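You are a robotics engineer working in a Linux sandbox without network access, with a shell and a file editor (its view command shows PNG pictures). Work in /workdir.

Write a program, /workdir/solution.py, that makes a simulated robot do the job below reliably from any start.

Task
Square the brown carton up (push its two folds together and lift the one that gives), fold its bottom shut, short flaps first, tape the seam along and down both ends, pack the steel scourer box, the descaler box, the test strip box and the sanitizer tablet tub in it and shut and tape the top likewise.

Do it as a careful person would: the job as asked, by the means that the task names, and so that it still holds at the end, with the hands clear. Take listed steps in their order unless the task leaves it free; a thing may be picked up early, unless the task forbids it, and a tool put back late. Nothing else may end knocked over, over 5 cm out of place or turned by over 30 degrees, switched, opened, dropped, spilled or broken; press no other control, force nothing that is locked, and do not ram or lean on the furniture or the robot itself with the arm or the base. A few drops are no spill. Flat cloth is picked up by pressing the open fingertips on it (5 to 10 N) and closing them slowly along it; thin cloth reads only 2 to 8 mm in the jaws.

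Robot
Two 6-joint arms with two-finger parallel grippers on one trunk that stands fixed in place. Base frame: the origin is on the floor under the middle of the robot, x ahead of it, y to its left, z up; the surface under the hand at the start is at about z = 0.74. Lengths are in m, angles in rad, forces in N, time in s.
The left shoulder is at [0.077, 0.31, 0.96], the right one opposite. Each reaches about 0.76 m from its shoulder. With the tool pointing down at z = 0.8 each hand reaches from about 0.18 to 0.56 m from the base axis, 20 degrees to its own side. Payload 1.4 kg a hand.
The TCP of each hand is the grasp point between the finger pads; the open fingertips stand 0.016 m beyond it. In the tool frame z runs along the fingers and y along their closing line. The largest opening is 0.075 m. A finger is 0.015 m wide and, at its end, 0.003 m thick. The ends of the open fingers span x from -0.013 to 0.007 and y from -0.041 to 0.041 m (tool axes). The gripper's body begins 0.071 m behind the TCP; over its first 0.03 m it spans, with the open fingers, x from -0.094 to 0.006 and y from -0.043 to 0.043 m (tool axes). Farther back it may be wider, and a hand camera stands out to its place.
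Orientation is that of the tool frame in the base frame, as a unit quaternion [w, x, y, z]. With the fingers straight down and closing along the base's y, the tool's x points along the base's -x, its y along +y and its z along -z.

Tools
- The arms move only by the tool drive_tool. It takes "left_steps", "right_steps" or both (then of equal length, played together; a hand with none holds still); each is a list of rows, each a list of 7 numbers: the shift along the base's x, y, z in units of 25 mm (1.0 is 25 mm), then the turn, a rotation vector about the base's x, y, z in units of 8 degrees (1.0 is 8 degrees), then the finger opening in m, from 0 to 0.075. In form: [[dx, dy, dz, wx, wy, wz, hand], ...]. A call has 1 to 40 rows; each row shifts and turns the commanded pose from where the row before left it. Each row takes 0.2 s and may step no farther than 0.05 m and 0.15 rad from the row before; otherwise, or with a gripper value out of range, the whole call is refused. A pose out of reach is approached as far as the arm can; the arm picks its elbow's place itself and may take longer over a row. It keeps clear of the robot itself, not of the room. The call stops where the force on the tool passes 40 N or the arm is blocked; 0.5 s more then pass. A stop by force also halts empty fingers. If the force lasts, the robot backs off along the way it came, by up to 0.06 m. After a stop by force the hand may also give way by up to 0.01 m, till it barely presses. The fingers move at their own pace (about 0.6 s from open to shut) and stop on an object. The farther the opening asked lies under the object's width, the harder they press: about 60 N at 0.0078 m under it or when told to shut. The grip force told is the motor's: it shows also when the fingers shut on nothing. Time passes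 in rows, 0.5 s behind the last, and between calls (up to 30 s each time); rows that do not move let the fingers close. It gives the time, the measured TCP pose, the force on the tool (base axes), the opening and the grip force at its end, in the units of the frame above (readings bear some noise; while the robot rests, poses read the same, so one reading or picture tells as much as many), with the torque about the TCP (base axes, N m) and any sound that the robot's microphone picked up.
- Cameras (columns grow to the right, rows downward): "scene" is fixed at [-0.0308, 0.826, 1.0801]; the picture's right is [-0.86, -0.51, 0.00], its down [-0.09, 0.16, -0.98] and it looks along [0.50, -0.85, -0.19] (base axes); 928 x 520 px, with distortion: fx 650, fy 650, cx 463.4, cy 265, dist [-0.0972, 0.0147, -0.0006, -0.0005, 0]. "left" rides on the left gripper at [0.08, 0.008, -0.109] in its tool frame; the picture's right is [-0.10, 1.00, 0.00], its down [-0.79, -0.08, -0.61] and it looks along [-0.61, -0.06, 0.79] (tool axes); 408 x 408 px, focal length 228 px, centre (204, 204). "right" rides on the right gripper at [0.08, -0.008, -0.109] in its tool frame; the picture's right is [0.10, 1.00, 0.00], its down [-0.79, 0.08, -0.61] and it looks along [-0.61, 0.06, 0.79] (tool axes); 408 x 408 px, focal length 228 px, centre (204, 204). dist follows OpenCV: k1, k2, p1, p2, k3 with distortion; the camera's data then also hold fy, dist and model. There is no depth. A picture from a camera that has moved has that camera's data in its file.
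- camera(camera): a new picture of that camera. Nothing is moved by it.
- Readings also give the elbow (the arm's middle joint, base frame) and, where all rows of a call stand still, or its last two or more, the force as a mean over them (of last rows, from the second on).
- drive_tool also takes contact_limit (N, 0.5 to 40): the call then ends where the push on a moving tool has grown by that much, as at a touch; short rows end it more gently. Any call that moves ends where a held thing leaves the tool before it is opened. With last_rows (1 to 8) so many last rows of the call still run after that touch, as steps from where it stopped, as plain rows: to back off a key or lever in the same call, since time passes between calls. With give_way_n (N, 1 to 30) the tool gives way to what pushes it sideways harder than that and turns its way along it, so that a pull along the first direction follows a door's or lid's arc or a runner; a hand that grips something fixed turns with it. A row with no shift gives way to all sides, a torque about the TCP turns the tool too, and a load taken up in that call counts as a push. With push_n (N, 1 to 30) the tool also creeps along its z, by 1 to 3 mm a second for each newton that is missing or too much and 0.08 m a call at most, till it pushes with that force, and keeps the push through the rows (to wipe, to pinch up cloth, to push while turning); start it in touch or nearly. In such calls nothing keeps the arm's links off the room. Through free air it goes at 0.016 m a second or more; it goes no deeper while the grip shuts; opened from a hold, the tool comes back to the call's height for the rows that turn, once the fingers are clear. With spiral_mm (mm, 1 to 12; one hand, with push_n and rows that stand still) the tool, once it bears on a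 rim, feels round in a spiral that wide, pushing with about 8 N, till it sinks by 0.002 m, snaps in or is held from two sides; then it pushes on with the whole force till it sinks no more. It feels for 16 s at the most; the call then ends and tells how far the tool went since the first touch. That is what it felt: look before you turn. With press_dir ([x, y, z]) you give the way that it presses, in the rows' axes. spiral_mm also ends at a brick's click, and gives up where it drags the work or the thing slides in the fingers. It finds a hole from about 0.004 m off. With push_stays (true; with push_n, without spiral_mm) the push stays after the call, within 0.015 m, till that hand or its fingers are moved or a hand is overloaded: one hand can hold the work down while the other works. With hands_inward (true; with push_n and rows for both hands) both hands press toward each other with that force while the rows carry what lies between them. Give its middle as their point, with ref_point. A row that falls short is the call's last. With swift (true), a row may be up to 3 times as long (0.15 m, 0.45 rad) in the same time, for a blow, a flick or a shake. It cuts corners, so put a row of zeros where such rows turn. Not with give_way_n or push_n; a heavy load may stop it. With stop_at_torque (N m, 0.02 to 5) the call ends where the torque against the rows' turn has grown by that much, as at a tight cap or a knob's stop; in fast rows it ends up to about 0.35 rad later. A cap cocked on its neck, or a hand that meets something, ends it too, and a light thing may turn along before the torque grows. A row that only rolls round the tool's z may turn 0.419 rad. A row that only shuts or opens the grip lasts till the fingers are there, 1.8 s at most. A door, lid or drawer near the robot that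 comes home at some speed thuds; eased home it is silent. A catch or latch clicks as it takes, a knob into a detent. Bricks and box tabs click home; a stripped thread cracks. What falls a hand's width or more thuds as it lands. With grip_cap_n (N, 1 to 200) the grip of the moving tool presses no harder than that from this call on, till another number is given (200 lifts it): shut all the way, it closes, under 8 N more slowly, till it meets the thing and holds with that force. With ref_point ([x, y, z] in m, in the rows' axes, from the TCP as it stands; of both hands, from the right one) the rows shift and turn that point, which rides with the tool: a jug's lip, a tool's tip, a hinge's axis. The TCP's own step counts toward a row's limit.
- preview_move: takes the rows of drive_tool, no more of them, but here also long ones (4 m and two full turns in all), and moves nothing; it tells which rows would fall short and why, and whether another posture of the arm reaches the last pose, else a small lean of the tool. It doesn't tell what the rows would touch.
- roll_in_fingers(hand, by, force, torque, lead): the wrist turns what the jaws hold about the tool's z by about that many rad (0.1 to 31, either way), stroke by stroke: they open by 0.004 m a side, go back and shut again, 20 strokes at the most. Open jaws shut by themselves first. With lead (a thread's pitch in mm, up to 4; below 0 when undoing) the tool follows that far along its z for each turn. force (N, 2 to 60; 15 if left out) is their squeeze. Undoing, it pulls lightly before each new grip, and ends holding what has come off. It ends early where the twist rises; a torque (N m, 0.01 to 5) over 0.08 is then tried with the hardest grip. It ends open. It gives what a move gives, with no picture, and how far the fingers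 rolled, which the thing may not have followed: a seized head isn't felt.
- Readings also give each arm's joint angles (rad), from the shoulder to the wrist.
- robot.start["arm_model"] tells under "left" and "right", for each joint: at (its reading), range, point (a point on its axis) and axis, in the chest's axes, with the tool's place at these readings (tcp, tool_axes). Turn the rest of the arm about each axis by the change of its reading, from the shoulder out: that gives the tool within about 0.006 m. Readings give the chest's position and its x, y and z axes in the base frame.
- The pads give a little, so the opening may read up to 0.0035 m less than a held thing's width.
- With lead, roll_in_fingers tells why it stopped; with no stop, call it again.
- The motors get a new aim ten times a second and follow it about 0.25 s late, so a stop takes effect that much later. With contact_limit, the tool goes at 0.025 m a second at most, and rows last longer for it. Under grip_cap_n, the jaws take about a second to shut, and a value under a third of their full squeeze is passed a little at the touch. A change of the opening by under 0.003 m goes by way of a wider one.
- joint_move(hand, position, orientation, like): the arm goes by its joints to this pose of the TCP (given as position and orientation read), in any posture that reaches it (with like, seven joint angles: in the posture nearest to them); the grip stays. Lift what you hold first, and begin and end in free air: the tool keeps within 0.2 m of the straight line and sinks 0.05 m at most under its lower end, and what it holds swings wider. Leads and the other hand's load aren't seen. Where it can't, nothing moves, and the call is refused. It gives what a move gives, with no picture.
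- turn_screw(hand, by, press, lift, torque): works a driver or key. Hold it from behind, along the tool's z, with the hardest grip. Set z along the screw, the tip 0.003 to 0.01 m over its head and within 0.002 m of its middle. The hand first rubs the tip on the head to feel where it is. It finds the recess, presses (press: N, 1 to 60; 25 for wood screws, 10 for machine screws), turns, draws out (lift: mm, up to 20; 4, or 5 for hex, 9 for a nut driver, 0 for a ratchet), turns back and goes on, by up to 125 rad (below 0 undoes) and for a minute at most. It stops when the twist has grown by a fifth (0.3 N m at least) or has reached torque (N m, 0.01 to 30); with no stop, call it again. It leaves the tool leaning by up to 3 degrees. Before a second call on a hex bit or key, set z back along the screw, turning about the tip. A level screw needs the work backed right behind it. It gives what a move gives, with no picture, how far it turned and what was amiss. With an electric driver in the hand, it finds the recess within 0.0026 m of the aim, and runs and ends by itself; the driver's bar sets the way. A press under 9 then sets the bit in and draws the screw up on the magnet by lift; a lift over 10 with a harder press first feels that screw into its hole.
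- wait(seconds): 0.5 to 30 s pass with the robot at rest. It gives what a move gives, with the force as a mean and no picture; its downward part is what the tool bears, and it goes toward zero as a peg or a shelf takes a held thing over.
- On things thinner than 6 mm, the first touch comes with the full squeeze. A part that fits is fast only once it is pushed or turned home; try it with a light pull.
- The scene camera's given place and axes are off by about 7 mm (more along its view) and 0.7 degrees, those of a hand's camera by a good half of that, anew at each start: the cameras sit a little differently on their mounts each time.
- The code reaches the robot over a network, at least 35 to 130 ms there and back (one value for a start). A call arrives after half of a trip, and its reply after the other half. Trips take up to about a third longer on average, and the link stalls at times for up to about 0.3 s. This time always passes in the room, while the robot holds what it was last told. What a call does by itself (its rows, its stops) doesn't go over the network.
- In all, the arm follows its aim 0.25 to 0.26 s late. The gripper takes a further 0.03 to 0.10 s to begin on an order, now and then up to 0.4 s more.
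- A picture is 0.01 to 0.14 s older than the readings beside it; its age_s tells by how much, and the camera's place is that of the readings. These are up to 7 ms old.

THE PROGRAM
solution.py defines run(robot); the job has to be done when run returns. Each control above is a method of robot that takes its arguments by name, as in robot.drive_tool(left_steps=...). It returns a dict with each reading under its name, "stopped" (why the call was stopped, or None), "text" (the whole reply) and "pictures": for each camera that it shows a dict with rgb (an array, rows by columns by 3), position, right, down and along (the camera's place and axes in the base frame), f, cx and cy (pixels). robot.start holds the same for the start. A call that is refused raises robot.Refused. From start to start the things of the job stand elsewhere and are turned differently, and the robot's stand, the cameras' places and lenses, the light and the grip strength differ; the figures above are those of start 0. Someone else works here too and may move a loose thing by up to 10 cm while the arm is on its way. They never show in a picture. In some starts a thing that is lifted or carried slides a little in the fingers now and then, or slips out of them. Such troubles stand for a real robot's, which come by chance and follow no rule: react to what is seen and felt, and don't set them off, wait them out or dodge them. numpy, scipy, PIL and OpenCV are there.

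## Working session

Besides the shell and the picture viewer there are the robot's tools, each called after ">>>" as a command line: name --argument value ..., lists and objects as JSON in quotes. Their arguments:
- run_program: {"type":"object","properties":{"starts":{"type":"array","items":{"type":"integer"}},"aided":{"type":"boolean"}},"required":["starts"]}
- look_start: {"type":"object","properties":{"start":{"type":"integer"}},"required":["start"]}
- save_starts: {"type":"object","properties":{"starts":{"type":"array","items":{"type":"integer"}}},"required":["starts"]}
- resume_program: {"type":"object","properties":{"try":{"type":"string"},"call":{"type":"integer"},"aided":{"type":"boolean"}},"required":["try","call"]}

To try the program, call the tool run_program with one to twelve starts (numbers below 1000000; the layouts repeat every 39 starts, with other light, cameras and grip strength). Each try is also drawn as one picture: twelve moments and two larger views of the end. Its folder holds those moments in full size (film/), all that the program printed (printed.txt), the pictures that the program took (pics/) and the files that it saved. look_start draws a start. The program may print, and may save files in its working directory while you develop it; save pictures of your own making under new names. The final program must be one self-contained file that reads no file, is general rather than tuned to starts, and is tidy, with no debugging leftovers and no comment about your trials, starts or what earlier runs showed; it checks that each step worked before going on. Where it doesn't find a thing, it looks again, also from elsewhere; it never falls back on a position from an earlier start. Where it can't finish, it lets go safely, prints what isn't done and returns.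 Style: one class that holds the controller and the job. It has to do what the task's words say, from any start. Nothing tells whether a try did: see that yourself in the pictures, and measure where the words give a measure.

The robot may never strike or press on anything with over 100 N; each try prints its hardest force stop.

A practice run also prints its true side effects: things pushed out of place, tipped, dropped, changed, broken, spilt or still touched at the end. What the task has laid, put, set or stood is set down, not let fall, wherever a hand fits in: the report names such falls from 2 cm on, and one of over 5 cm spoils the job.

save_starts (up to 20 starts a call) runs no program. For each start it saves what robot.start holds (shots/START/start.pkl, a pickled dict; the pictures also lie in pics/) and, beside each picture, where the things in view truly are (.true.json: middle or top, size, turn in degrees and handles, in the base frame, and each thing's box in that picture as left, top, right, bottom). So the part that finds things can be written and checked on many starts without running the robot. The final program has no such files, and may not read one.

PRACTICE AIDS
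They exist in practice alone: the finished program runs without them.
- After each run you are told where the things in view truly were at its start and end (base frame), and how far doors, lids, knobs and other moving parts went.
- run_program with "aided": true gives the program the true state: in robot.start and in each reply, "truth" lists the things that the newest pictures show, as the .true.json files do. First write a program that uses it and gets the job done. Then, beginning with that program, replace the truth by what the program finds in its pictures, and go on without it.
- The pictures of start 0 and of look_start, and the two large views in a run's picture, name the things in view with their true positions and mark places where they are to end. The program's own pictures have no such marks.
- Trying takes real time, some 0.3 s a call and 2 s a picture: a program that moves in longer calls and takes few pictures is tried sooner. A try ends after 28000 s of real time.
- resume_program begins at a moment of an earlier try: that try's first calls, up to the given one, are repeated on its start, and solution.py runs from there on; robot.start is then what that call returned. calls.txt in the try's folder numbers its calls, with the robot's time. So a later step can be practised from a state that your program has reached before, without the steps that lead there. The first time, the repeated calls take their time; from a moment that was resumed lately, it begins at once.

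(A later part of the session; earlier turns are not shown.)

```bash
cd /workdir && cat src/a_head.py src/b_ctl.py
```

```text
import contextlib
import functools
import itertools
import re

import cv2
import numpy as np
from scipy.ndimage import binary_fill_holes, map_coordinates
from scipy.optimize import least_squares
from scipy.spatial.transform import Rotation

SIDE = {'left': 1, 'right': -1}
TABLE = 0.74
UP = np.array([0, 0, 1.0])
DOWN = np.diag([-1.0, 1, -1])
CORNERS = np.array(list(itertools.product((0, 1.0), repeat=3)))

# Arm: link frames, joint limits, joint stiffness (N m / rad) and the lag that friction causes (rad).
FLANGE = np.array([[0, 0, 1], [0, 1, 0], [-1, 0, 0.0]])
WRIST_TO_TCP = np.array([0.044, 0, 0.1663])
LOW = np.array([-2.5, -1.536, 0.3, -1.536, -1.536, -2.059])
HIGH = np.array([2.5, 2.059, 3.054, 1.536, 1.536, 2.059])
LEVER = np.array([0.45, 0.45, 0.35, 0.25, 0.18, 0.06])
STIFFNESS = np.array([80, 80, 80, 10, 10, 10.0])
LAG = np.radians([0.22, 0.1, 0.62, 0.8, 0.8, 0.72])
OPEN = 0.075
TIP = np.array([0.005, 0, 0.016])
OUTER_TIP = TIP - [0, OPEN / 2, 0]
CAMERA = np.array([0.08, 0, -0.109])

# Views of the flat carton that tell most about each arm's errors: distance, dip, swing and roll.
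SURVEY = {'right': ((0.44, 55, -40, 40), (0.34, 40, -50, -60), (0.34, 70, -10, 50), (0.38, 45, 30, 80), (0.42, 40, 45, 10)),
          'left': ((0.44, 45, -20, -80), (0.42, 40, 25, -70), (0.26, 45, 20, 30), (0.42, 40, -40, 30), (0.44, 55, -55, 40))}

# Balls (x, y, z, radius) that cover one finger, from its pad outward, and the rest of the hand.
FINGER_BALLS = np.array([(-3, 2, 11, 5), (-3, 3, 0, 7), (-5, 6, -18, 11), (-25, 5, -18, 9), (-7, 8, -38, 14), (-30, 8, -38, 14), (-50, 6, -40, 10),
                         (-8, 11, -60, 15), (-35, 11, -60, 15), (-62, 10, -58, 13), (-85, 10, -60, 11)]) / 1000
HAND_BALLS = np.array([*itertools.product((-77, -44, -11), (-27, 0, 27), [-85], [19]), (-44, 0, -115, 33), (-44, 0, -145, 33),
                       (-44, 0, -180, 34), (15, 0, -125, 10), (40, 0, -125, 10), (62, 0, -125, 10), (87, 0, -120, 21)]) / 1000
TOOL_BALLS = np.r_[FINGER_BALLS, FINGER_BALLS * [1, -1, 1, 1], HAND_BALLS]

# Outlines of the open fingertips in the right hand's picture (px), and the points that they start from.
TIP_OUTLINES = (np.array([(-21, 25), (-3, 0), (0, 0), (2, 2), (3, 12), (1, 27)], float),
                np.array([(-7, 27), (-7, 11), (-3.5, 1.5), (-1, 0), (2, 0.5), (16, 25)], float))
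TIP_POINTS = np.array([[0.0068, -0.0385, 0.0145], [0.0066, 0.0397, 0.0145]])
HAND_OUTLINE = np.array([(142, 165), (110, 195), (45, 243), (2, 300), (60, 408), (340, 408), (385, 298), (272, 176),
                         (252, 180), (252, 300), (205, 300), (195, 272), (143, 268), (151, 185)], float)

# Views of the standing carton from its two ends, tried in turn.
END_VIEWS = (dict(left=(0.45, 42, -25, -70), right=(0.42, 44, 36, 65)), dict(left=(0.45, 50, -10, 0), right=(0.42, 55, 10, 0)))

# Carton: inner length and width, height of the long walls, flap length, board thickness.
LENGTH, WIDTH, HEIGHT, FLAP, BOARD = 0.24, 0.17, 0.112, 0.086, 0.0035
END, FLANK = LENGTH / 2 + BOARD, WIDTH / 2 + BOARD

WORK_SPOT = np.array([0.39, -0.2, -1.3])

# Things to pack: their size, and their place in the carton, along and across it. The short flaps pass over the low ones.
ITEMS = {'steel scourer box': (0.095, 0.055, 0.045), 'descaler box': (0.09, 0.05, 0.036), 'test strip box': (0.075, 0.04, 0.026),
         'sanitizer tablet tub': (0.05, 0.05, 0.045)}
BERTHS = dict(zip(ITEMS, ((0, 0.031), (-0.074, -0.036), (0.081, -0.038), (0.0075, -0.035))))

# Hue (degrees), saturation, and how strictly other hues are left out.
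COLOURS = {'card': (35, 0.36, 0.8), 'gun': (2, 0.8, 1.6), 'floor': (15, 0.4, 2.5),
           **dict(zip(ITEMS, ((218, 0.45, 1), (134, 0.25, 0.7), (49, 0.75, 1.5), (-10, 0.6, 1.6))))}

# Tape gun, in its own axes: x from the handle to the nose, z up as it lies.
GUN_HEIGHT, GUN_WEIGHT, GUN_MIDDLE, HANDLE_WIDTH = 0.029, 4.5, np.array([0.02, 0, 0]), 0.022
ROLL, ROLLER, ROLLER_RADIUS = np.array([0.0376, 0.0077, 0]), np.array([0.1405, -0.05, 0]), 0.013
GUN_BALLS = np.array([(-138, -17, 0, 18), (-105, -17, 0, 18), (-70, -17, 0, 18), (-35, -17, 0, 18), (105, -35, 0, 28),
                      *[(37 + 32 * np.cos(a), 7.5 + 32 * np.sin(a), 0, 29) for a in np.arange(6) * np.pi / 3],
                      (140, -50, 15, 14), (140, -50, -15, 14), (127, -25, 15, 14), (127, -25, -15, 14)]) / 1000


def turn(vector):
    return Rotation.from_rotvec(np.asarray(vector, float)).as_matrix()


def turn_vector(matrix):
    return Rotation.from_matrix(matrix).as_rotvec()


def axis_turn(axis, angle):
    R = np.zeros(np.shape(angle) + (3, 3))
    i, k = (axis + 1) % 3, (axis + 2) % 3
    R[..., axis, axis] = 1
    R[..., i, i] = R[..., k, k] = np.cos(angle)
    R[..., k, i] = np.sin(angle)
    R[..., i, k] = -R[..., k, i]
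    return R


rx, ry, rz = (functools.partial(axis_turn, axis) for axis in range(3))


def rad(degrees):
    return np.radians(degrees)


def unit(v):
    return np.asarray(v, float) / np.linalg.norm(v)


def heading(a):
    return np.array([np.cos(a), np.sin(a), 0])


def frame(z, x):
    """The orientation with this z axis whose x axis is nearest to the given one."""
    z = unit(z)
    x = unit(x - z * (z @ x))
    return np.c_[x, np.cross(z, x), z]


def arm_base(hand):
    return np.array([0.06, 0.3 * SIDE[hand], 0.96])


def forward(hand, joints):
    """TCP position, tool orientation and the shoulder, elbow and two wrist points, for one or many sets of joint angles."""
    a = joints.T
    swung = rz(a[0])
    upper, fore, last = (swung @ ry(angle) for angle in (a[1], a[1] + a[2] - np.pi / 2, a[1] + a[2] + a[3] - np.pi / 2))
    shoulder = arm_base(hand) + 0.02 * swung[..., 0]
    elbow = shoulder + 0.264 * upper[..., 2]
    pitch = elbow + fore @ [0.245, 0, 0.06]
    wrist = pitch + 0.074 * last[..., 0]
    R = last @ rz(a[4]) @ rx(a[5]) @ FLANGE
    return wrist + R @ WRIST_TO_TCP, R, (shoulder, elbow, pitch, wrist, fore[..., 2], last[..., 2])


def inverse(hand, p, R):
    """Joint angles for one or many TCP poses. If a pose is too far away, the elbow bends backward."""
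    x, y, z = (p - R @ WRIST_TO_TCP - arm_base(hand)).T
    yaw = np.arctan2(y, x)
    M = np.moveaxis(rz(-yaw) @ R @ FLANGE.T, (-2, -1), (0, 1))
    pitch = np.arctan2(-M[2, 0], M[0, 0])
    pitch += 2 * np.pi * (pitch < -np.pi / 2)
    r, z = np.hypot(x, y) - 0.02 - 0.074 * np.cos(pitch), z + 0.074 * np.sin(pitch)
    upper, fore = 0.264, np.hypot(0.245, 0.06)
    c = (r * r + z * z - upper ** 2 - fore ** 2) / (2 * upper * fore)
    bend = np.arccos(np.clip(c, -1, 1)) - 3 * np.maximum(c - 1, 0)
    shoulder = np.arctan2(r, z) - np.arctan2(fore * np.sin(bend), upper + fore * np.cos(bend))
    elbow = bend + np.arctan2(0.06, 0.245)
    return np.array([yaw, shoulder, elbow, pitch - shoulder - elbow + np.pi / 2,
                     np.arcsin(np.clip(M[1, 0], -1, 1)), np.arctan2(-M[1, 2], M[1, 1])]).T


def jacobian(hand, a, at):
    """Velocity and turn rate of the tool point `at` for each joint."""
    p, R, (shoulder, elbow, pitch, wrist, _, swing) = forward(hand, a)
    side = rz(a[0])[:, 1]
    axes = np.array([UP, side, side, side, swing, R[:, 2]])
    pivots = np.array([arm_base(hand), shoulder, elbow, pitch, wrist, wrist])
    return np.c_[np.cross(axes, p + R @ at - pivots), axes].T


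def friction(a):
    """How far each joint lags behind its command. The shoulder's friction grows with its load."""
    reach = 0.264 * np.sin(a[1]) + 0.252 * np.sin(a[1] + a[2] - 0.24)
    return LAG + [0, rad(2.6) * abs(reach), 0, 0, 0, 0]


def arm_balls(hand, joints, openings, held):
    """Balls that cover an arm in each of several postures: their centres, their radii and the gap that each should keep."""
    p, R, (shoulder, elbow, pitch, wrist, fore, swing) = forward(hand, joints)
    tool = np.r_[TOOL_BALLS, held]
    spread = np.r_[np.repeat([0.5, -0.5], len(FINGER_BALLS)), np.zeros(len(HAND_BALLS) + len(held))]
    centres = p[:, None] + (tool[:, :3] + np.outer(openings, spread)[..., None] * [0, 1, 0]) @ R.transpose(0, 2, 1)
    links = [shoulder + f * (elbow - shoulder) for f in (0.5, 0.75, 1)] + [wrist + 0.04 * swing]
    links += [pitch + f * (elbow + 0.06 * fore - pitch) for f in np.linspace(0, 1, 6)]
    keep = np.r_[np.clip(-0.25 * TOOL_BALLS[:, 2] - 0.002, -0.005, 0.015), np.full(len(held), -0.012), np.full(len(links), 0.02)]
    return np.concatenate([centres, np.stack(links, 1)], 1), np.r_[tool[:, 3], np.full(len(links), 0.04)], keep


def distances(points, others):
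    """From each point to each of the others, in each of several postures."""
    squares = (points ** 2).sum(-1)[..., None] + (others ** 2).sum(-1)[..., None, :] - 2 * points @ others.swapaxes(-1, -2)
    return np.sqrt(np.abs(squares))


def gaps(points, slabs):
    """The distance of each point from the nearest block. With a leading axis, each set of points has its own blocks."""
    edges = slabs[..., [4, 2, 1], :] - slabs[..., :1, :]
    size = np.linalg.norm(edges, axis=-1, keepdims=True)
    axes = edges / size
    middle = axes @ (slabs[..., 0, :] + slabs[..., 7, :])[..., None] / 2
    along = axes.reshape(*axes.shape[:-3], -1, 3) @ points.swapaxes(-1, -2)
    beyond = np.abs(along.reshape(*along.shape[:-2], -1, 3, along.shape[-1]) - middle) - size / 2
    return (np.sqrt((np.maximum(beyond, 0) ** 2).sum(-2)) + np.minimum(beyond.max(-2), 0)).min(-2)


def block(centre, size, axes=np.eye(3)):
    edges = (axes * size).T
    return slab(centre - edges.sum(0) / 2, *edges)


def slab(corner, a, b, c):
    """The eight corners of the block that three edges span."""
    return corner + CORNERS @ np.array([a, b, c])


def drum(centre, radius, height):
    return np.array([centre + radius * heading(a) + z * UP for a in np.arange(16) * np.pi / 8 for z in (-height / 2, height / 2)])


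def carton_slabs(corner, bottom, top):
    """Walls and flaps about the carton's middle: x along the long walls, z from bottom to top.

    `corner` is the angle between the walls, `bottom` and `top` how far the four flaps are folded in.
    """
    long, short = np.array([LENGTH, 0, 0]), WIDTH * heading(-corner)
    start, slabs = -(long + short) / 2, []
    for k, side in enumerate((long, short, -long, -short)):
        along = unit(side)
        out = np.array([-along[1], along[0], 0])
        half = HEIGHT / 2 - k % 2 * 0.004
        slabs.append(slab(start - half * UP, side, 2 * half * UP, BOARD * out))
        for end, fold in ((-UP, bottom[k]), (UP, top[k])):
            way, face = np.cos(fold) * end - np.sin(fold) * out, np.cos(fold) * out + np.sin(fold) * end
            hinge = start + half * end + BOARD / 2 * out + 0.003 * along
            slabs.append(slab(hinge - BOARD / 2 * face, side - 0.006 * along, FLAP * way, BOARD * face))
        start = start + side
    return np.array(slabs)


def carton_model(x, y, yaw, roll, corner, bottom, top):
    """The carton on the table. `yaw` points along the long walls to the right, `roll` turns it about that line."""
    slabs = carton_slabs(corner, bottom, top) @ (rz(yaw) @ rx(roll)).T
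    return slabs + [x, y, TABLE - slabs[..., 2].min()]


def flat_carton(x, y, yaw):
    return carton_model(x, y, yaw, -np.pi / 2, rad(2), np.zeros(4), np.zeros(4))


def pairs(long, short):
    """Fold angles of the four flaps of one end, from degrees."""
    return rad([long, short, long, short])


def gun_slabs(x, y, yaw):
    parts = (((-0.088, -0.02, 0), (0.13, 0.022, 0.028)), (ROLL, (0.11, 0.11, 0.054)), ((0.12, -0.04, 0), (0.07, 0.05, 0.056)))
    return np.array([block(np.array(centre), size) for centre, size in parts]) @ rz(yaw).T + [x, y, TABLE + GUN_HEIGHT]


def gun_reds(x, y, yaw):
    """The red parts of the tape gun: the hub of its roll, and its handle."""
    parts = drum(ROLL + 0.0245 * UP, 0.0375, 0.001), block(np.array([-0.0875, -0.02, 0]), (0.127, 0.021, 0.027))
    return [part @ rz(yaw).T + [x, y, TABLE + GUN_HEIGHT] for part in parts]


def item_pieces(size, x, y, yaw):
    """The coloured part of an item: a whole box, or the lid of the round tub."""
    if size[0] == size[1]:
        return [drum(np.array([x, y, TABLE + size[2] - 0.0065]), size[0] / 2 - 0.0005, 0.011)]
    return [block(np.array([x, y, TABLE + size[2] / 2]), size, rz(yaw))]


def leaflet(x, y, yaw):
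    """The leaning sheet, from the middle of its foot."""
    axes = rz(yaw) @ rx(rad(64))
    return [block([x, y, TABLE] + 0.148 * axes[:, 1], (0.425, 0.296, 0.003), axes)]


def pointing(way, dip, swing=0, roll=0):
    """A tool along this level direction, dipped, swung about the vertical and rolled, all in degrees."""
    return rz(np.arctan2(way[1], way[0]) + rad(swing)) @ ry(rad(dip)) @ FLANGE @ rz(rad(roll))


def blend(ends, f):
    """Values between the first and the second half of `ends`."""
    first, last = np.reshape(ends, (2, -1))
    return first + f * (last - first)


PLATFORM = block([-0.04, 0, 0.7], [0.404, 0.88, 0.32])[None]

# How the right hand holds the gun: the point on the handle and the tool's orientation, in the gun's axes.
TO_CARRY = np.array([-0.07, -0.019, -0.005]), ry(rad(-25)) @ DOWN
TO_TAPE = np.array([-0.052, -0.019, -0.005]), ry(rad(-20)) @ DOWN @ rz(np.pi)


def project(view, points, eye=None):
    position, axes = eye or view['eye']
    q = (points - position) @ axes
    return q[..., :2] / np.maximum(q[..., 2:], 0.01) * view['f'] + [view['cx'], view['cy']]


def on_plane(view, pixels, height):
    """Where the rays through these pixels meet a level plane."""
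    position, axes = view['eye']
    rays = np.concatenate([(pixels - [view['cx'], view['cy']]) / view['f'], np.ones_like(pixels[..., :1])], -1) @ axes.T
    return position + rays * (height - position[2]) / np.minimum(rays[..., 2:], -1e-6)


def in_sight(view, points):
    """The pixels of these points, and whether the picture shows them."""
    pixels = project(view, points)
    return pixels, sample(view['hidden'], pixels, order=0, mode='constant', cval=1) == 0


def sample(image, pixels, **options):
    return map_coordinates(image, np.moveaxis(pixels[..., ::-1], -1, 0), **{'order': 1, 'mode': 'nearest', **options})


def tint(view, colour):
    """How much each pixel has of one of the COLOURS: 0 for grey and other hues, 1 for the full colour."""
    if colour not in view:
        hue, saturation, strictness = COLOURS[colour]
        chroma = view['chroma'] * np.exp(-1j * rad(hue)) / saturation
        share = np.clip(chroma.real - strictness * np.abs(chroma.imag), 0, 1.2)
        view[colour] = np.maximum(share, 0.8 * binary_fill_holes(share > 0.5) * (colour in ITEMS))
    return view[colour]


def outline(view, pieces, eye=None, step=5):
    """Points on the silhouette of these convex pieces, as (corner, corner, fraction), with their normals and pixels."""
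    height, width = view['rgb'].shape[:2]
    covered = np.zeros((2 * height, 2 * width), np.uint8)
    points = np.concatenate(pieces)
    corners, first, places = np.clip(project(view, points, eye), -3000, 3000), 0, []
    for piece in pieces:
< truncated lines 324-350 >
...mple(tint(view, colour), line), sample(view['hidden'], line, order=0, mode='constant', cval=1)
    drop, steps = value[:, :-6] - value[:, 6:], steps[3:-3]
    drop[(blind[:, :-6] | blind[:, 6:] > 0) | (value[:, 6:] > 0.45)] = 0
    best = np.argmax(drop * np.exp(-0.5 * (steps / reach / 1.5) ** 2), 1)
    strength = drop[np.arange(len(best)), best]
    weight = np.clip(drop - strength[:, None] / 2, 0, None) * (np.abs(steps - steps[best][:, None]) <= 2.5)
    return (weight * steps).sum(1) / (weight.sum(1) + 1e-9), (strength > 0.4) & (np.abs(steps[best]) < reach)


def contrast(views, colour, pieces, shifts, grid):
    """How well the silhouette parts this colour from others, at each of these shifts, which lie `grid` apart."""
    score = np.zeros(len(shifts))
    for view in views:
        band = max(2, round(0.6 * grid * view['f'] / np.linalg.norm(view['eye'][0] - pieces[0][0])))
        if (colour, band) not in view:
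            blurred = cv2.GaussianBlur(tint(view, colour), (0, 0), band / 2)
            view[colour, band] = np.pad((np.minimum(blurred, 0.8) - 0.4) * (1 - view['hidden']), 1)
        image = view[colour, band]
        places, normals, _ = outline(view, pieces, step=2 * band)
        pixels = project(view, on_edges(pieces, places) + shifts[:, None]) + 1.5
        for off, weight in ((-2.5, 0.5), (-1, 1), (1, -1)):
            x, y = np.clip(pixels + off * band * normals, 0, len(image) - 1).astype(int).T
            score += weight * band * image[y, x].sum(0)
    return score


def search(views, colour, shape, middle, extent, grid, yaws):
    """The best contrast that the shape has on a grid round `middle`, and its x, y and yaw there."""
    steps = np.arange(-extent, extent + 1e-6, grid)
    shifts = np.array([(x, y, 0) for x in steps for y in steps])
    scores = np.array([contrast(views, colour, shape(*middle[:2], yaw), shifts, grid) for yaw in yaws])
    k, i = np.unravel_index(scores.argmax(), scores.shape)
    return scores.max(), np.r_[middle[:2] + shifts[i, :2], yaws[k]]


def fit_outline(views, colour, scene, guess, leeway, reaches):
    """Fit the parameters from which `scene` makes pieces and camera poses, so that the silhouettes lie on the colour's edges.

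    Gives the parameters, their covariance, and how many of the silhouettes' points are in view and how many of them on an edge.
    """
    x, spread = np.asarray(guess, float), np.diag(np.square(leeway))
    for reach in reaches:
        pieces, eyes = scene(x)
        marks, in_view = [], 0
        for view, eye in zip(views, eyes):
            places, normals, pixels = outline(view, pieces, eye, 4)
            offsets, found = find_edges(view, colour, pixels, normals, reach)
            marks.append((places[found], normals[found], (pixels + normals * offsets[:, None])[found]))
            in_view += np.sum(sample(view['hidden'], pixels, order=0) == 0)

        def misfit(x):
            pieces, eyes = scene(x)
            return np.concatenate([((project(view, on_edges(pieces, places), eye) - seen) * normals).sum(1)
                                   for view, eye, (places, normals, seen) in zip(views, eyes, marks)] + [(x - guess) / leeway])

        def loss(squares):
            scale = np.r_[np.full(len(squares) - len(x), max(0.7, reach / 4) ** 2), np.full(len(x), 1e6)]
            return np.array([scale * np.log1p(squares / scale), 1 / (1 + squares / scale), 0 * squares])

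        fit = least_squares(misfit, x, x_scale=leeway, loss=loss, max_nfev=6)
        x, spread = fit.x, np.linalg.inv(fit.jac.T @ fit.jac)
    return x, spread, in_view, np.sum(np.abs(fit.fun[:-len(x)]) < 1.5)


def fit_shape(views, colour, shape, guess, leeway, reaches=(8, 4, 3)):
    """The shape's parameters that fit these views, how many points of its silhouette lie on an edge, and their share of those in view."""
    x, _, in_view, matched = fit_outline(views, colour, lambda x: (shape(*x), [view['eye'] for view in views]), guess, leeway, reaches)
    return x, matched, matched / max(in_view, 1)


def find_fingertips(view):
    """Pixels of the two open fingertips, or None where they do not stand out from what is behind them."""
    mirror = -SIDE[view['hand']]
    grey, found = view['rgb'].max(2).astype(np.float32)[:, ::mirror], []
    for shape, best in zip(TIP_OUTLINES, ((141, 171), (265, 181))):
        along = np.linspace(0, len(shape) - 1, 400)
        line = np.c_[[np.interp(along, range(len(shape)), c) for c in shape.T]].T
        arc = np.r_[0, np.cumsum(np.linalg.norm(np.diff(line, axis=0), axis=1))]
        line = line[np.searchsorted(arc, np.arange(0.5, arc[-1]))]
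        normals = np.gradient(line, axis=0) @ [[0, -1], [1, 0]]
        normals /= np.linalg.norm(normals, axis=1, keepdims=True)
        for reach, step in ((22, 1), (1.2, 0.1)):
            tries = np.stack(np.meshgrid(*[np.arange(-reach, reach + 0.01, step)] * 2), -1).reshape(-1, 1, 2) + best
            outer, inner = sample(grey, tries + line + normals), sample(grey, tries + line - normals)
            contrast = ((outer - inner) / (outer + inner + 20)).mean(1)
            best = tries[contrast.argmax(), 0]
        if contrast.max() < 0.2:
            return None
        found.append(best if mirror > 0 else [len(grey[0]) - 1 - best[0], best[1]])
    return np.array(found)


class Failed(Exception):
    """A step of the job did not work."""


class CartonJob:
    """Controller of both arms, perception and the steps of the job."""

    def __init__(self, robot):
        self.robot = robot
        self.reply = robot.start
        self.errors = {h: np.zeros(15) for h in SIDE}
        self.first_joints = {h: self.read_joints(h) for h in SIDE}
        self.opening = {h: OPEN for h in SIDE}
        self.payload = {h: (0.0, np.zeros(3)) for h in SIDE}
        self.held = {h: np.zeros((0, 4)) for h in SIDE}
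        self.obstacles = {'table': [block([0.5, 0, TABLE - 0.1], [3, 3, 0.2])], 'platform': PLATFORM}
        self.carton, self.items, self.unpacked, self.squared = {}, {}, list(ITEMS), False
        self.rips, self.notch_height = 0, 0.0115
        self.edge = self.gun = self.gun_home = self.gun_stand = self.grasp = None
        self.command, self.aim, self.lag, self.wrench = {}, {}, {}, {}
        for hand in SIDE:
            self.take_command(hand)

    # ------------------------------------------------------------------ arm control

    def read_joints(self, hand):
        q, s = self.reply[hand + '_joint angles'], -SIDE[hand]
        return np.array([s * q[0], q[1], q[3], q[4], -s * (q[5] - np.pi / 2), s * q[6]])

    def place(self, hand, joints, at=(0, 0, 0), errors=None):
        """Where the tool point `at` truly is at these motor angles, and the tool's orientation."""
        errors = self.errors[hand] if errors is None else errors
        p, R, _ = forward(hand, joints + errors[:6])
        return p + R @ at + errors[6:9], R

    def pose(self, hand, at=(0, 0, 0)):
        return self.place(hand, self.read_joints(hand), at)

    def aimed(self, hand, at=(0, 0, 0)):
        return self.place(hand, self.aim[hand], at)

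    def take_command(self, hand):
        """Take the pose in which the hand stands as the robot's command."""
        w, x, y, z = self.reply[hand + '_orientation']
        self.command[hand] = np.array(self.reply[hand + '_position']), Rotation.from_quat([x, y, z, w]).as_matrix()
        self.aim[hand] = self.read_joints(hand)
        self.lag[hand], self.wrench[hand] = np.zeros(6), np.zeros(6)

    def stay(self, hand):
        """After a move that was cut short, tell the robot anew to hold the hand where it is."""
        self.take_command(hand)
        with contextlib.suppress(self.robot.Refused):
            self.reply = self.robot.joint_move(hand=hand, position=self.reply[hand + '_position'], orientation=self.reply[hand + '_orientation'],
                                               like=self.reply[hand + '_joint angles'])

    def solve(self, hand, p, R, at=(0, 0, 0)):
        """Motor angles that put the tool point `at` at this pose, or just short of it, and their distance from the limits."""
        a = inverse(hand, np.asarray(p) - R @ at - self.errors[hand][6:9], R) - self.errors[hand][:6]
        a += np.clip(LOW[2] + 0.1 - a[2], 0, 0.5) * np.array([0, -0.5, 1, -0.5, 0, 0])
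        return a, min((a - LOW).min(), (HIGH - a).min())

    def move(self, step=0.03, rows=1, **paths):
        """Drive one or both hands through waypoints, both in time with each other.

        A waypoint is a dict with any of p (place of the tool point `at`), R, w (opening) and F (force
        to exert there), or with q for motor angles; what is left out stays as it is.
        """
        paths = {h: path if isinstance(path, list) else [path] for h, path in paths.items()}
        now = {h: (self.aim[h], self.opening[h], self.wrench[h]) for h in paths}
        samples = {h: [] for h in paths}
        for k in range(max(map(len, paths.values()))):
            legs = {h: self.leg(h, now[h], path[k] if k < len(path) else {}, step) for h, path in paths.items()}
            count = max(rows, *(n for n, _ in legs.values()))
            for h, (_, along) in legs.items():
                samples[h] += [along((i + 1) / count) for i in range(count)]
                now[h] = samples[h][-1]
        self.play(samples)

    def leg(self, hand, start, to, step):
        """The number of rows that one leg of a path needs, and its state as a function of progress."""
        a0, opening, wrench0 = start
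        at = np.asarray(to.get('at', (0, 0, 0)), float)
        p0, R0 = self.place(hand, a0, at)
        p1, R1 = np.asarray(to.get('p', p0), float), to.get('R', R0)
        spin = turn_vector(R1 @ R0.T)
        wrench1 = wrench0
        if 'F' in to:
            wrench1 = np.r_[to['F'], np.cross(R1 @ at, to['F'])]
        if 'q' in to:
            need = np.abs((to['q'] - a0) * [1.3, 1.3, 1.3, 1, 1, 0.8]).max() / min(0.1, 3 * step)
        else:
            need = max(np.linalg.norm(p1 - p0) / step, np.linalg.norm(spin) / min(0.1, 5 * step))

        def along(f):
            if 'q' in to:
                a = a0 + f * (to['q'] - a0)
            else:
                a, margin = self.solve(hand, p0 + f * (p1 - p0), turn(f * spin) @ R0, at)
                if margin < -0.03:
                    raise Failed(f'the {hand} arm cannot reach {np.round(p1, 3)}')
            return a, float(to.get('w', opening)), wrench0 + f * (wrench1 - wrench0)

        return int(np.ceil(need + np.linalg.norm(wrench1[:3] - wrench0[:3]) / 2.5 - 1e-6)), along

    def play(self, samples):
        """Send the samples as rows. The command leads by what friction, payload and pressing take."""
        rows = {h: [] for h in samples}
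        for step in zip(*samples.values()):
            targets = {}
            for hand, (a, opening, wrench) in zip(samples, step):
                change = a - self.aim[hand]
                wanted = np.sign(change) * friction(a) - self.lag[hand]
                self.lag[hand] += np.clip(wanted, -3 * np.abs(change), 3 * np.abs(change))
                self.aim[hand], self.opening[hand], self.wrench[hand] = a, opening, wrench
                weight, centre = self.payload[hand]
                torque = jacobian(hand, a, np.zeros(3)).T @ wrench + jacobian(hand, a, centre)[2] * weight
                lead = self.lag[hand] + torque / STIFFNESS
                lead /= max(1, np.linalg.norm(forward(hand, a + lead)[0] - forward(hand, a)[0]) / 0.085)
                p, R, _ = forward(hand, np.clip(a + lead, LOW + 0.01, HIGH - 0.01))
                targets[hand] = p - self.command[hand][0], turn_vector(R @ self.command[hand][1].T)
                self.command[hand] = p, R
            parts = int(max(max(np.linalg.norm(d) / 0.049, np.linalg.norm(t) / 0.148) for d, t in targets.values())) + 1
            for hand, (d, t) in targets.items():
                rows[hand] += [[*(d / parts / 0.025).tolist(), *(t / parts / rad(8)).tolist(), self.opening[hand]]] * parts
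        for k in range(0, max(map(len, rows.values())), 40):
            self.reply = self.robot.drive_tool(**{h + '_steps': r[k:k + 40] for h, r in rows.items()})
            self.rips += len(re.findall(r'\brip\b', self.reply['text']))
            if self.reply['stopped'] or 'out of reach' in self.reply['text']:
                why = self.reply['stopped'] or 'out of reach'
                for hand in SIDE:
                    self.stay(hand)
                raise Failed(f'a move was stopped ({why})')

    def settle(self, *hands, within=0.001, tries=5):
        """Take out what friction leaves of the position error of hands that touch nothing."""
        for _ in range(tries):
            off = [h for h in hands if np.linalg.norm(self.pose(h, TIP)[0] - self.aimed(h, TIP)[0]) > within]
            if not off:
                break
            for hand in off:
                error = self.aim[hand] - self.read_joints(hand)
                way = np.sign(error)
                lag = way * np.maximum(way * (self.lag[hand] + error), 0.75 * friction(self.aim[hand]))
                self.lag[hand] = np.where(np.abs(error) * LEVER > within / 2, np.clip(lag, -0.08, 0.08), self.lag[hand])
            self.move(**{hand: {} for hand in off})

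    def follow(self, paths, first=0, last=None, step=0.015):
        self.move(step, **{hand: path[first:last] for hand, path in paths.items()})

    def push(self, paths, first=0, last=None, within=0.005, most=4):
        """Follow waypoints against a resistance along their `way`, harder or softer where a hand trails or leads; tells whether they got through."""
        extra = dict.fromkeys(paths, 0.0)
        for ways in list(zip(*paths.values()))[first:last]:
            for _ in range(3):
                self.move(0.012, **{h: dict(to, F=to['F'] + extra[h] * to['way']) for h, to in zip(paths, ways)})
                behind = {h: (to['p'] - self.pose(h, to['at'])[0]) @ to['way'] for h, to in zip(paths, ways)}
                for hand, to in zip(paths, ways):
                    give = to['way'] @ jacobian(hand, self.aim[hand], to['at'])[:3]
                    extra[hand] = np.clip(extra[hand] + 0.7 * behind[hand] / (give / STIFFNESS @ give), -most / 2, most)
                if max(behind.values()) < within:
                    break
            if max(behind.values()) > 3 * within:
                return False
        return True

    def withdraw(self):
        """Ease off, and raise the hands from whatever they touch."""
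        with contextlib.suppress(Failed):
            self.move(**{hand: dict(F=np.zeros(3)) for hand in SIDE})
        for hand in SIDE:
            self.stay(hand)
            p, R = self.aimed(hand)
            if p[2] < TABLE + 0.24:
                a, margin = self.solve(hand, p + 0.09 * UP - 0.015 * R[:, 2], R)
                with contextlib.suppress(Failed):
                    self.move(0.015, **{hand: dict(q=a if margin > 0 else self.aim[hand] - [0, 0.22, 0, 0, 0, 0])})
```

```bash
cd /workdir && sed -n 318,352p src/a_head.py; cat src/b_plan.py src/c_see.py
```

```text
    """Points on the silhouette of these convex pieces, as (corner, corner, fraction), with their normals and pixels."""
    height, width = view['rgb'].shape[:2]
    covered = np.zeros((2 * height, 2 * width), np.uint8)
    points = np.concatenate(pieces)
    corners, first, places = np.clip(project(view, points, eye), -3000, 3000), 0, []
    for piece in pieces:
        hull = first + cv2.convexHull(corners[first:first + len(piece)].astype(np.float32), returnPoints=False)[:, 0]
        cv2.fillConvexPoly(covered, np.int32(np.round(corners[hull] * 32)), 1, 8, 4)
        ring = np.r_[hull, hull[0]]
        arc = np.r_[0, np.cumsum(np.linalg.norm(np.diff(corners[ring], axis=0), axis=1))]
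        at = np.interp(np.arange(step / 2, arc[-1], step), arc, np.arange(len(ring)))
        places.append(np.c_[ring[at.astype(int)], ring[at.astype(int) + 1], at % 1])
        first += len(piece)
    places = np.concatenate(places)
    edges = corners[places[:, 1].astype(int)] - corners[places[:, 0].astype(int)]
    normals = edges[:, ::-1] * [1, -1] / np.linalg.norm(edges, axis=1, keepdims=True)
    pixels = project(view, on_edges(pieces, places), eye)
    keep = ((pixels > 3) & (pixels < [width - 4, height - 4])).all(1)
    for off in (0.8, 2.5):
        keep &= sample(covered, 2 * (pixels + off * normals), order=0) == 0
    return places[keep], normals[keep], pixels[keep]


def on_edges(pieces, places):
    a, b = np.concatenate(pieces)[places[:, :2].astype(int).T]
    return a + places[:, 2:] * (b - a)


def find_edges(view, colour, pixels, normals, reach):
    """How far along each normal the colour ends, and whether it does."""
    steps = np.arange(-reach - 2, reach + 2.1, 0.5)
    line = pixels[:, None] + normals[:, None] * steps[:, None]
    value, blind = sample(tint(view, colour), line), sample(view['hidden'], line, order=0, mode='constant', cval=1)
    drop, steps = value[:, :-6] - value[:, 6:], steps[3:-3]
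    drop[(blind[:, :-6] | blind[:, 6:] > 0) | (value[:, 6:] > 0.45)] = 0

    # ------------------------------------------------------------------ planning

    def slabs(self, *but):
        return np.array([s for name, slabs in self.obstacles.items() if name not in but for s in slabs])

    def balls(self, hand, joints, openings):
        centres, radii, keep = arm_balls(hand, joints + self.errors[hand][:6], openings, self.held[hand])
        return centres + self.errors[hand][6:9], radii, keep

    def postures(self, hand, path):
        """The motor angles at each of these waypoints."""
        if 'q' in path[0]:
            return np.array([to['q'] for to in path])
        p = np.array([to['p'] - to['R'] @ to['at'] if 'at' in to else to['p'] for to in path])
        return inverse(hand, p - self.errors[hand][6:9], np.array([to['R'] for to in path])) - self.errors[hand][:6]

    def shortfalls(self, paths, fixed):
        """By how much these paths lack joint range and clearance: 0 is ample, from 1 on they cannot be run.

        The robot stops short of its platform and its own arms by its readings, so those gaps count without their errors.
        A waypoint's `avoid` holds blocks that stand there at that moment only, `spare` a gap for the fingertips too.
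        """
        lacks, balls = {}, {h: self.balls(h, self.aim[h][None], [self.opening[h]]) for h in SIDE if h not in paths}
        for hand, path in paths.items():
            a = self.postures(hand, path)
            centres, radii, keep = balls[hand] = self.balls(hand, a, [to.get('w', self.opening[hand]) for to in path])
            room, wanted = gaps(centres, fixed), np.maximum(keep, [[to.get('spare', -1)] for to in path])
            if 'avoid' in path[0]:
                blocks = [to.get('avoid', path[0]['avoid']) for to in path]
                room = np.minimum(room, gaps(centres, np.array([np.resize(b, (max(map(len, blocks)), 8, 3)) for b in blocks])))
            p, _, (shoulder, elbow, *_) = forward(hand, a)
            as_read = centres - (self.place(hand, a)[0] - p)[:, None]
            own = np.stack([shoulder + f * (elbow - shoulder) for f in np.linspace(0, 1, 7)] + [shoulder - 0.05 * UP, shoulder - 0.1 * UP], 1)
            lacks[hand, 'joints'] = np.c_[np.maximum(LOW + 0.16 - a, a + 0.16 - HIGH) / 0.15, (0.8 - a[:, 2]) / 0.4]
            lacks[hand, 'things'] = (wanted + radii - room) / np.maximum(wanted, 0.008)
            lacks[hand, 'platform'] = (0.027 + radii - gaps(as_read, PLATFORM)) / 0.015
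            lacks[hand, 'own arm'] = (0.09 - (distances(as_read, own).min(2) - radii)[:, :len(TOOL_BALLS)].min(1)) / 0.028
            lacks[hand, 'jumps'] = np.abs(np.diff(a, axis=0)) - (9 if 'apart' in path[0] else 1.2)
        (left, left_radii, _), (right, right_radii, _) = balls['left'], balls['right']
        lacks['other arm'] = 1 - ((distances(left, right) - right_radii).min(2) - left_radii) / 0.025
        self.lacks = lacks
        return np.maximum(np.concatenate([lack.ravel() for lack in lacks.values()]), 0)

    def choose(self, plan, usual, spread, but=(), tries=6):
        """The parameters near the usual ones for which `plan` gives paths with ample room, and their worst shortfall."""
        fixed, usual, spread = self.slabs(*but), np.asarray(usual, float), np.asarray(spread, float)
        random, best = np.random.default_rng(0), None
        for k in range(tries):
            fit = least_squares(lambda x: np.r_[self.shortfalls(plan(*(usual + spread * x)), fixed), 0.3 * x],
                                random.uniform(-1.8, 1.8, len(usual)) * (k > 0), bounds=(-2, 2), max_nfev=25, ftol=0.003)
            best = fit if best is None or fit.cost < best.cost else best
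            worst = best.fun[:-len(usual)].max()
            if worst < 0.5:
                break
        return usual + spread * best.x, worst

    def planned(self, plan, usual, spread, but=()):
        x, worst = self.choose(plan, usual, spread, but)
        if worst > 1:
            raise Failed('there is no room for the arms')
        return plan(*x)

    def free_spot(self, size, usual, spread):
        """A pose near the usual one at which a footprint of this size is on the table, clear of other things and of the gun's own place."""
        things = self.slabs('table', 'carton')
        home = gun_slabs(*self.gun_home)
        rim = np.array([(a, b, 0) for a in np.linspace(-1, 1, 9) for b in np.linspace(-1, 1, 9) if 1 in (abs(a), abs(b))]) * [*size, 0] / 2

        def misfit(x):
            spot = usual + spread * x
            points = rim @ rz(spot[2]).T + [spot[0], spot[1], TABLE + 0.02]
            lacks = np.r_[(0.025 - gaps(points, things)) / 0.005, (self.edge + 0.11 - spot[0]) / 0.01, -gaps(points, home) / 0.015 * self.squared]
            return np.r_[np.maximum(lacks, 0), x]

        return usual + spread * least_squares(misfit, np.zeros(3)).x

    def approach(self, paths):
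        self.travel(**{hand: path[0] for hand, path in paths.items()})

    def travel(self, **goals):
        """Bring the hands through free air to these waypoints, round whatever stands between."""
        ends = {h: self.postures(h, [to])[0] for h, to in goals.items()}
        widths = {h: to.get('w', self.opening[h]) for h, to in goals.items()}

        def plan(*x):
            paths = {}
            for (hand, end), bends in zip(ends.items(), np.reshape(x, (-1, 2, 6))):
                f = np.linspace(0, 1, 13)[1:, None]
                way = self.aim[hand] + f * (end - self.aim[hand]) + np.sin(np.pi * f * [1, 2]) @ bends
                paths[hand] = [dict(q=q, w=np.interp(t, [0.3, 0.7], [self.opening[hand], widths[hand]]), spare=min(0.025, 0.15 * min(t, 1 - t)))
                               for q, t in zip(way, f[:, 0])]
            return paths

        self.move(step=0.04, **self.planned(plan, np.zeros(12 * len(goals)), np.full(12 * len(goals), 0.4)))

    # ------------------------------------------------------------------ cameras and calibration

    def look(self, hand):
        """A picture of a hand's camera, with its colours balanced on the grey gripper."""
        view = dict(self.robot.camera(camera=hand)['pictures'][hand], hand=hand, joints=self.read_joints(hand), open=self.opening[hand] == OPEN)
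        p, R, _ = forward(hand, view['joints'])
        view['mount'] = R.T @ (view['position'] - p), R.T @ np.c_[view['right'], view['down'], view['along']]
        other = 'left' if hand == 'right' else 'right'
        view['other arm'] = self.balls(other, self.read_joints(other)[None], [self.opening[other]])
        return self.placed(view)

    def placed(self, view):
        """The view with the camera's place in the room, and with a mask of what the robot itself hides."""
        grey = np.median(view['rgb'][310:400, 120:290], (0, 1)) + 1
        rgb = view['rgb'] / (grey / grey[1]) ** 0.6
        view['chroma'] = rgb @ np.exp(2j * np.pi / 3 * np.arange(3)) / (rgb.mean(2) + 25)
        view['eye'] = position, axes = self.eye(view)
        hand = np.int32(HAND_OUTLINE if view['hand'] == 'right' else HAND_OUTLINE * [-1, 1] + [407, 0])
        hidden = cv2.fillPoly(np.zeros(view['rgb'].shape[:2], np.uint8), [hand if view['open'] else cv2.convexHull(hand)], 1)
        (_, right, _), (front, left, top) = PLATFORM[0, [0, 7]]
        x, y, _ = np.moveaxis(on_plane(view, np.dstack(np.indices(hidden.shape)[::-1]), top), 2, 0)
        hidden[(x < front + 0.01) & (y > right) & (y < left)] = 1
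        (centres,), radii, _ = view['other arm']
        for pixel, radius, depth in zip(project(view, centres), radii, (centres - position) @ axes[:, 2]):
            if depth > 0.1:
                cv2.circle(hidden, np.int32(pixel).tolist(), int(view['f'] * radius / depth), 1, -1)
        view['hidden'] = cv2.dilate(hidden, np.ones((9, 9), np.uint8))
        return view

    def look_at(self, target, **angles):
        """Bring cameras to about this distance, dip, swing and roll, with the target in the free part of their pictures."""
        def plan(*x):
            return {hand: [dict(p=target, R=pointing(self.outward(hand, target), *lean) @ ry(rad(15)), w=OPEN, spare=0.04,
                                at=CAMERA + distance * ry(rad(-15))[:, 2])] for hand, (distance, *lean) in zip(angles, np.reshape(x, (-1, 4)))}

        paths = self.planned(plan, np.ravel([*angles.values()]), [0.04, 10, 12, 25] * len(angles))
        self.travel(**{hand: path[0] for hand, path in paths.items()})
        return [self.look(hand) for hand in angles]

    def mounted(self, view, errors):
        place, axes = view['mount']
        return place + axes @ errors[9:12], axes @ turn(errors[12:15])

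    def eye(self, view, errors=None):
        errors = self.errors[view['hand']] if errors is None else errors
        p, R = self.place(view['hand'], view['joints'], errors=errors)
        place, axes = self.mounted(view, errors)
        return p + R @ place, R @ axes

    def sight_flat(self, view, flat):
        """The camera's pose as the flat carton's outline gives it, if the carton lies at `flat`, with the weight of that."""
        position, axes = view['eye']
        pieces = flat_carton(*flat)

        def scene(x):
            return pieces, [(position + x[:3], turn(x[3:]) @ axes)]

        x, spread, in_view, matched = fit_outline([view], 'card', scene, np.zeros(6), np.repeat([0.012, 0.05], 3), (14, 8, 4, 3))
        if matched < max(35, 0.6 * in_view):
            return None
        spread = spread / 2 + np.diag(np.repeat([0.0007, 0.002], 3) ** 2)
        return view, flat, scene(x)[1][0], np.linalg.cholesky(np.linalg.inv(spread)).T

    def adjust(self, sightings, fingertips, flat):
        """Fit both arms' errors and the flat carton's pose to all sightings of it and of the fingertips."""
        leeway = np.r_[np.tile(np.r_[[0.012] * 3, [0.04] * 3, [0.03] * 3, 0.004, 0.004, 0.006, [0.007] * 3], 2), 0.1, 0.1, 0.3]
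        prior = np.r_[np.zeros(30), flat]

        def misfit(x):
            errors, parts = dict(zip(SIDE, x[:30].reshape(2, 15))), []
            for view, then, (position, axes), weight in sightings:
                back = rz(then[2] - x[32])
                p, R = self.eye(view, errors[view['hand']])
                p = back @ (p - [x[30], x[31], 0]) + [then[0], then[1], 0]
                parts.append(weight @ np.r_[p - position, turn_vector(back @ R @ axes.T)])
            for view, pixels in fingertips:
                points = TIP_POINTS * [1, -SIDE[view['hand']], 1]
                parts.append((project(view, points, self.mounted(view, errors[view['hand']])) - pixels).ravel() / 0.8)
            for hand, joints in self.first_joints.items():
                parts.append((self.place(hand, joints, errors=errors[hand])[0] - forward(hand, joints)[0]) / [0.004, 0.004, 0.003])
            return np.concatenate([*parts, (x - prior) / leeway])

        fit = least_squares(misfit, np.r_[self.errors['left'], self.errors['right'], flat], x_scale=leeway, loss='soft_l1', f_scale=2)
        self.errors = dict(zip(SIDE, fit.x[:30].reshape(2, 15)))
        return fit.x[30:], np.linalg.norm(fit.fun[:6 * len(sightings)].reshape(-1, 6), axis=1)

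    def calibrate(self, views, flat):
        """Find the arms' errors from these views of the flat carton, and tell where it lies."""
        fingertips = [(view, pixels) for view in views if (pixels := find_fingertips(view)) is not None]
        guesses = [search([view], 'card', flat_carton, flat, 0.06, 0.01, flat[2] + rad(np.arange(-12, 13, 4)))[1] for view in views]
        for _ in range(2):
            sightings = [sighting for sighting in map(self.sight_flat, views, guesses) if sighting]
            while True:
                if min(sum(view['hand'] == hand for view, *_ in sightings) for hand in SIDE) < 3:
                    raise Failed('the flat carton cannot be made out')
                flat, misfits = self.adjust(sightings, fingertips, flat)
                if misfits.max() < 9:
                    break
                del sightings[misfits.argmax()]
            views, guesses = [self.placed(view) for view in views], [flat] * len(views)
        return flat

    # ------------------------------------------------------------------ finding things

    def survey(self):
        """Calibrate both arms on the flat carton, and find the table's edge, the leaflet, the gun and the items."""
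        self.obstacles['unseen'] = [block([0.5, 0, TABLE], [1, 2, 0.12])]
        self.park(*SIDE)
        flat, views = WORK_SPOT, []
        for hand, angles in SURVEY.items():
            for angle in angles:
                views += self.look_at(np.r_[flat[:2], TABLE], **{hand: angle})
                if len(views) in (1, len(angles)):
                    _, flat = search(views, 'card', flat_carton, WORK_SPOT + 0.04, 0.24, 0.02, rad(np.arange(-135, -35, 6)))
            if hand == 'right':
                self.park(hand)
        x, y, yaw = self.calibrate(views, flat)
        self.note_carton(x=x, y=y, yaw=yaw, roll=-np.pi / 2, corner=rad(2), bottom=np.zeros(4), top=np.zeros(4))
        self.make_out_table(views)
        self.find_gun(np.array([x + 0.05, y - 0.27, 0]), views[:len(SURVEY['right'])])
        self.find_items(views)
        self.park('left')
        del self.obstacles['unseen']

    def make_out_table(self, views):
        """Find where the floor shows in front of the table, and the white leaflet behind the carton."""
        grid = np.stack(np.meshgrid(np.arange(0.15, 0.55, 0.005), np.arange(-0.35, 0.1, 0.01), [TABLE], indexing='ij'), -1)[:, :, 0]
        ending = np.zeros(len(grid) - 3)
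        for view in views:
            pixels, shown = in_sight(view, grid)
            floor = sample(tint(view, 'floor'), pixels) > 0.6
            ending += (floor[:-3] & ~floor[3:] & shown[:-3] & shown[3:]).sum(1)
            card = view['rgb'][(tint(view, 'card') > 0.6) & (view['hidden'] == 0)]
            view['paper'] = np.clip((view['rgb'].min(2) / np.median(card.mean(1)) - 1.2) / 0.35, 0, 1.2) if len(card) else 0.0 * view['hidden']
        self.edge = grid[ending.argmax() + 2, 0, 0] if ending.max() > 20 else PLATFORM[..., 0].max()
        _, guess = search(views, 'paper', leaflet, np.array([0.68, self.carton['y']]), 0.15, 0.015, rad(np.arange(-115, -64, 5)))
        self.obstacles['leaflet'] = leaflet(*fit_shape(views, 'paper', leaflet, guess, (0.02, 0.02, 0.1))[0])

    def make_out_gun(self, views, near):
        """Note the gun if these views show it about there; tells whether they do."""
        _, guess = search(views, 'gun', gun_reds, near, 0.14, 0.01, near[2] + rad(np.arange(-36, 37, 6)))
        pose, matched, share = fit_shape(views, 'gun', gun_reds, guess, (0.02, 0.02, 0.2))
        found = matched >= 40 and share > 0.5 and any(in_sight(view, gun_reds(*pose)[1])[1].mean() > 0.3 for view in views)
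        if found:
            self.note_gun(pose)
        return found

    def find_gun(self, near, views=()):
        """Find the gun about there, from more and more places if need be."""
        if views and self.make_out_gun(views, near):
            return
        for angle, turned in (((0.36, 65, 0, -70), 0), ((0.36, 65, 0, 70), 70), ((0.42, 50, 0, 0), -70)):
            with contextlib.suppress(Failed):
                views = self.look_at(np.r_[near[:2], TABLE], right=angle)
                if self.make_out_gun(views, near) or self.make_out_gun(views, near + [0, 0, rad(turned)]):
                    return
        raise Failed('the tape gun cannot be found')

    def make_out_item(self, views, name, beyond=0):
        """Note the item where these views show it best, if that is `beyond` its noted place; tells whether they show it."""
        length, width, height = ITEMS[name]
        noted, finds = self.items.get(name), []
        lying = [((length, width, height), 1)] + [((length, height, width), 0.7)] * (length > width and noted is not None)
        for view in views:
            _, _, stats, centroids = cv2.connectedComponentsWithStats(np.uint8(tint(view, name) > 0.5) * (1 - view['hidden']))
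            for area, p in zip(stats[1:, 4], on_plane(view, centroids[1:], TABLE + 0.7 * height)):
                pixel, moved = np.linalg.norm(p - view['eye'][0]) / view['f'], np.linalg.norm((p - noted[0])[:2]) if noted else np.inf
                if not (0.25 < area * pixel ** 2 / (length * width) < 4 and pixel < 0.003 and 0.1 < p[0] < 0.9):
                    continue
                if gaps(p[None], gun_slabs(*self.gun)) < 0.03 or beyond and moved > 0.15:
                    continue
                for size, trust in lying:
                    shape = functools.partial(item_pieces, size)
                    _, guess = search([view], name, shape, p, 0.03, 0.005, rad(np.arange(0, 180 if length > width else 1, 15)))
                    pose, matched, share = fit_shape([view], name, shape, guess, (0.02, 0.02, 0.3), (5, 3, 2))
                    whole = in_sight(view, shape(*pose)[0])[1].mean()
                    if matched >= 8 and share > 0.65 and whole > (0.45 if moved < 0.04 else 0.8):
                        finds.append((trust * whole * share ** 2 / pixel / (1 + (moved > 0.15)), pose, size))
        if finds:
            _, (x, y, yaw), size = max(finds, key=lambda find: find[0])
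            if not beyond or np.linalg.norm(noted[0][:2] - [x, y]) > beyond:
                self.note_item(name, np.array([x, y, TABLE]), yaw, size)
        return bool(finds)

    def find_items(self, views=()):
        """Find the items that are still to be packed, from more and more places if need be."""
        missing = [name for name in self.unpacked if not self.make_out_item(views, name)]
        beside = self.carton_axes()[0][1] + 0.28
        for hand, x, y, angle in (('left', 0.54, beside, (0.36, 60, 0, -70)), ('left', 0.28, beside, (0.33, 75, -10, 0)),
                                  ('left', 0.45, beside + 0.1, (0.42, 65, 0, 40)), ('right', 0.45, beside - 0.3, (0.42, 60, 0, 0))):
            if missing:
                with contextlib.suppress(Failed):
                    views = self.look_at(np.array([x, y, TABLE]), **{hand: angle})
                    missing = [name for name in missing if not self.make_out_item(views, name)]
        if missing:
            raise Failed(f'the {missing[0]} cannot be found')

    def make_out_carton(self, views, otherwise):
        """Note the carton's pose and folds as these views show them; tells whether they do.

        `otherwise` holds the ways in which it may differ from what is believed of it.
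        """
        finds = []
        for changes in ({}, *otherwise):
            state = {**self.carton, **changes}
            score, (state['x'], state['y'], state['yaw']) = search(
                views, 'card', lambda x, y, yaw: carton_model(**dict(state, x=x, y=y, yaw=yaw)),
                np.array([state['x'], state['y']]), 0.12, 0.015, state['yaw'] + rad(np.arange(-35, 36, 7)))
            finds.append((score, state))
        _, state = max(finds, key=lambda find: find[0])
        standing, end = abs(np.cos(state['roll'])) > 0.5, 'top' if np.cos(state['roll']) > 0 else 'bottom'

        def shape(x, y, yaw, corner, *folds):
            return carton_model(**dict(state, x=x, y=y, yaw=yaw, corner=corner, **{end: folds}))

        x = np.r_[state['x'], state['y'], state['yaw'], state['corner'], state[end]]
        leeway = np.r_[0.02, 0.02, 0.2, 0.02 if self.squared else 0.2, np.full(4, 0.03)]
        x, *_ = fit_shape(views, 'card', shape, x, leeway, (10, 5))
        for k in range(4, 8 if standing else 4):
            tries = [np.r_[x[:k], angle, x[k + 1:]] for angle in (x[k], *rad(np.arange(0, 91, 10)))]
            scores = [contrast(views, 'card', shape(*y), np.zeros((1, 3)), 0.007)[0] + 3 * (y is tries[0]) for y in tries]
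            x = tries[np.argmax(scores)]
        x, matched, share = fit_shape(views, 'card', shape, x, leeway, (5, 3))
        self.info = matched, round(share, 2)
        if matched < 50 or share < 0.55:
            return False
        self.note_carton(**dict(state, x=x[0], y=x[1], yaw=x[2], corner=x[3], **{end: x[4:]}))
        return True

    def find_carton(self, *otherwise):
        """Look at the carton with each free hand, and at what else shows."""
        hands = [hand for hand in SIDE if not len(self.held[hand])]
        for angles in END_VIEWS:
            views = self.look_at(self.model().mean((0, 1)), **{hand: angles[hand] for hand in hands})
            if self.make_out_carton(views, otherwise):
                for name in self.unpacked:
                    self.make_out_item(views, name, beyond=0.03)
                return views
        raise Failed('the carton cannot be made out')
```

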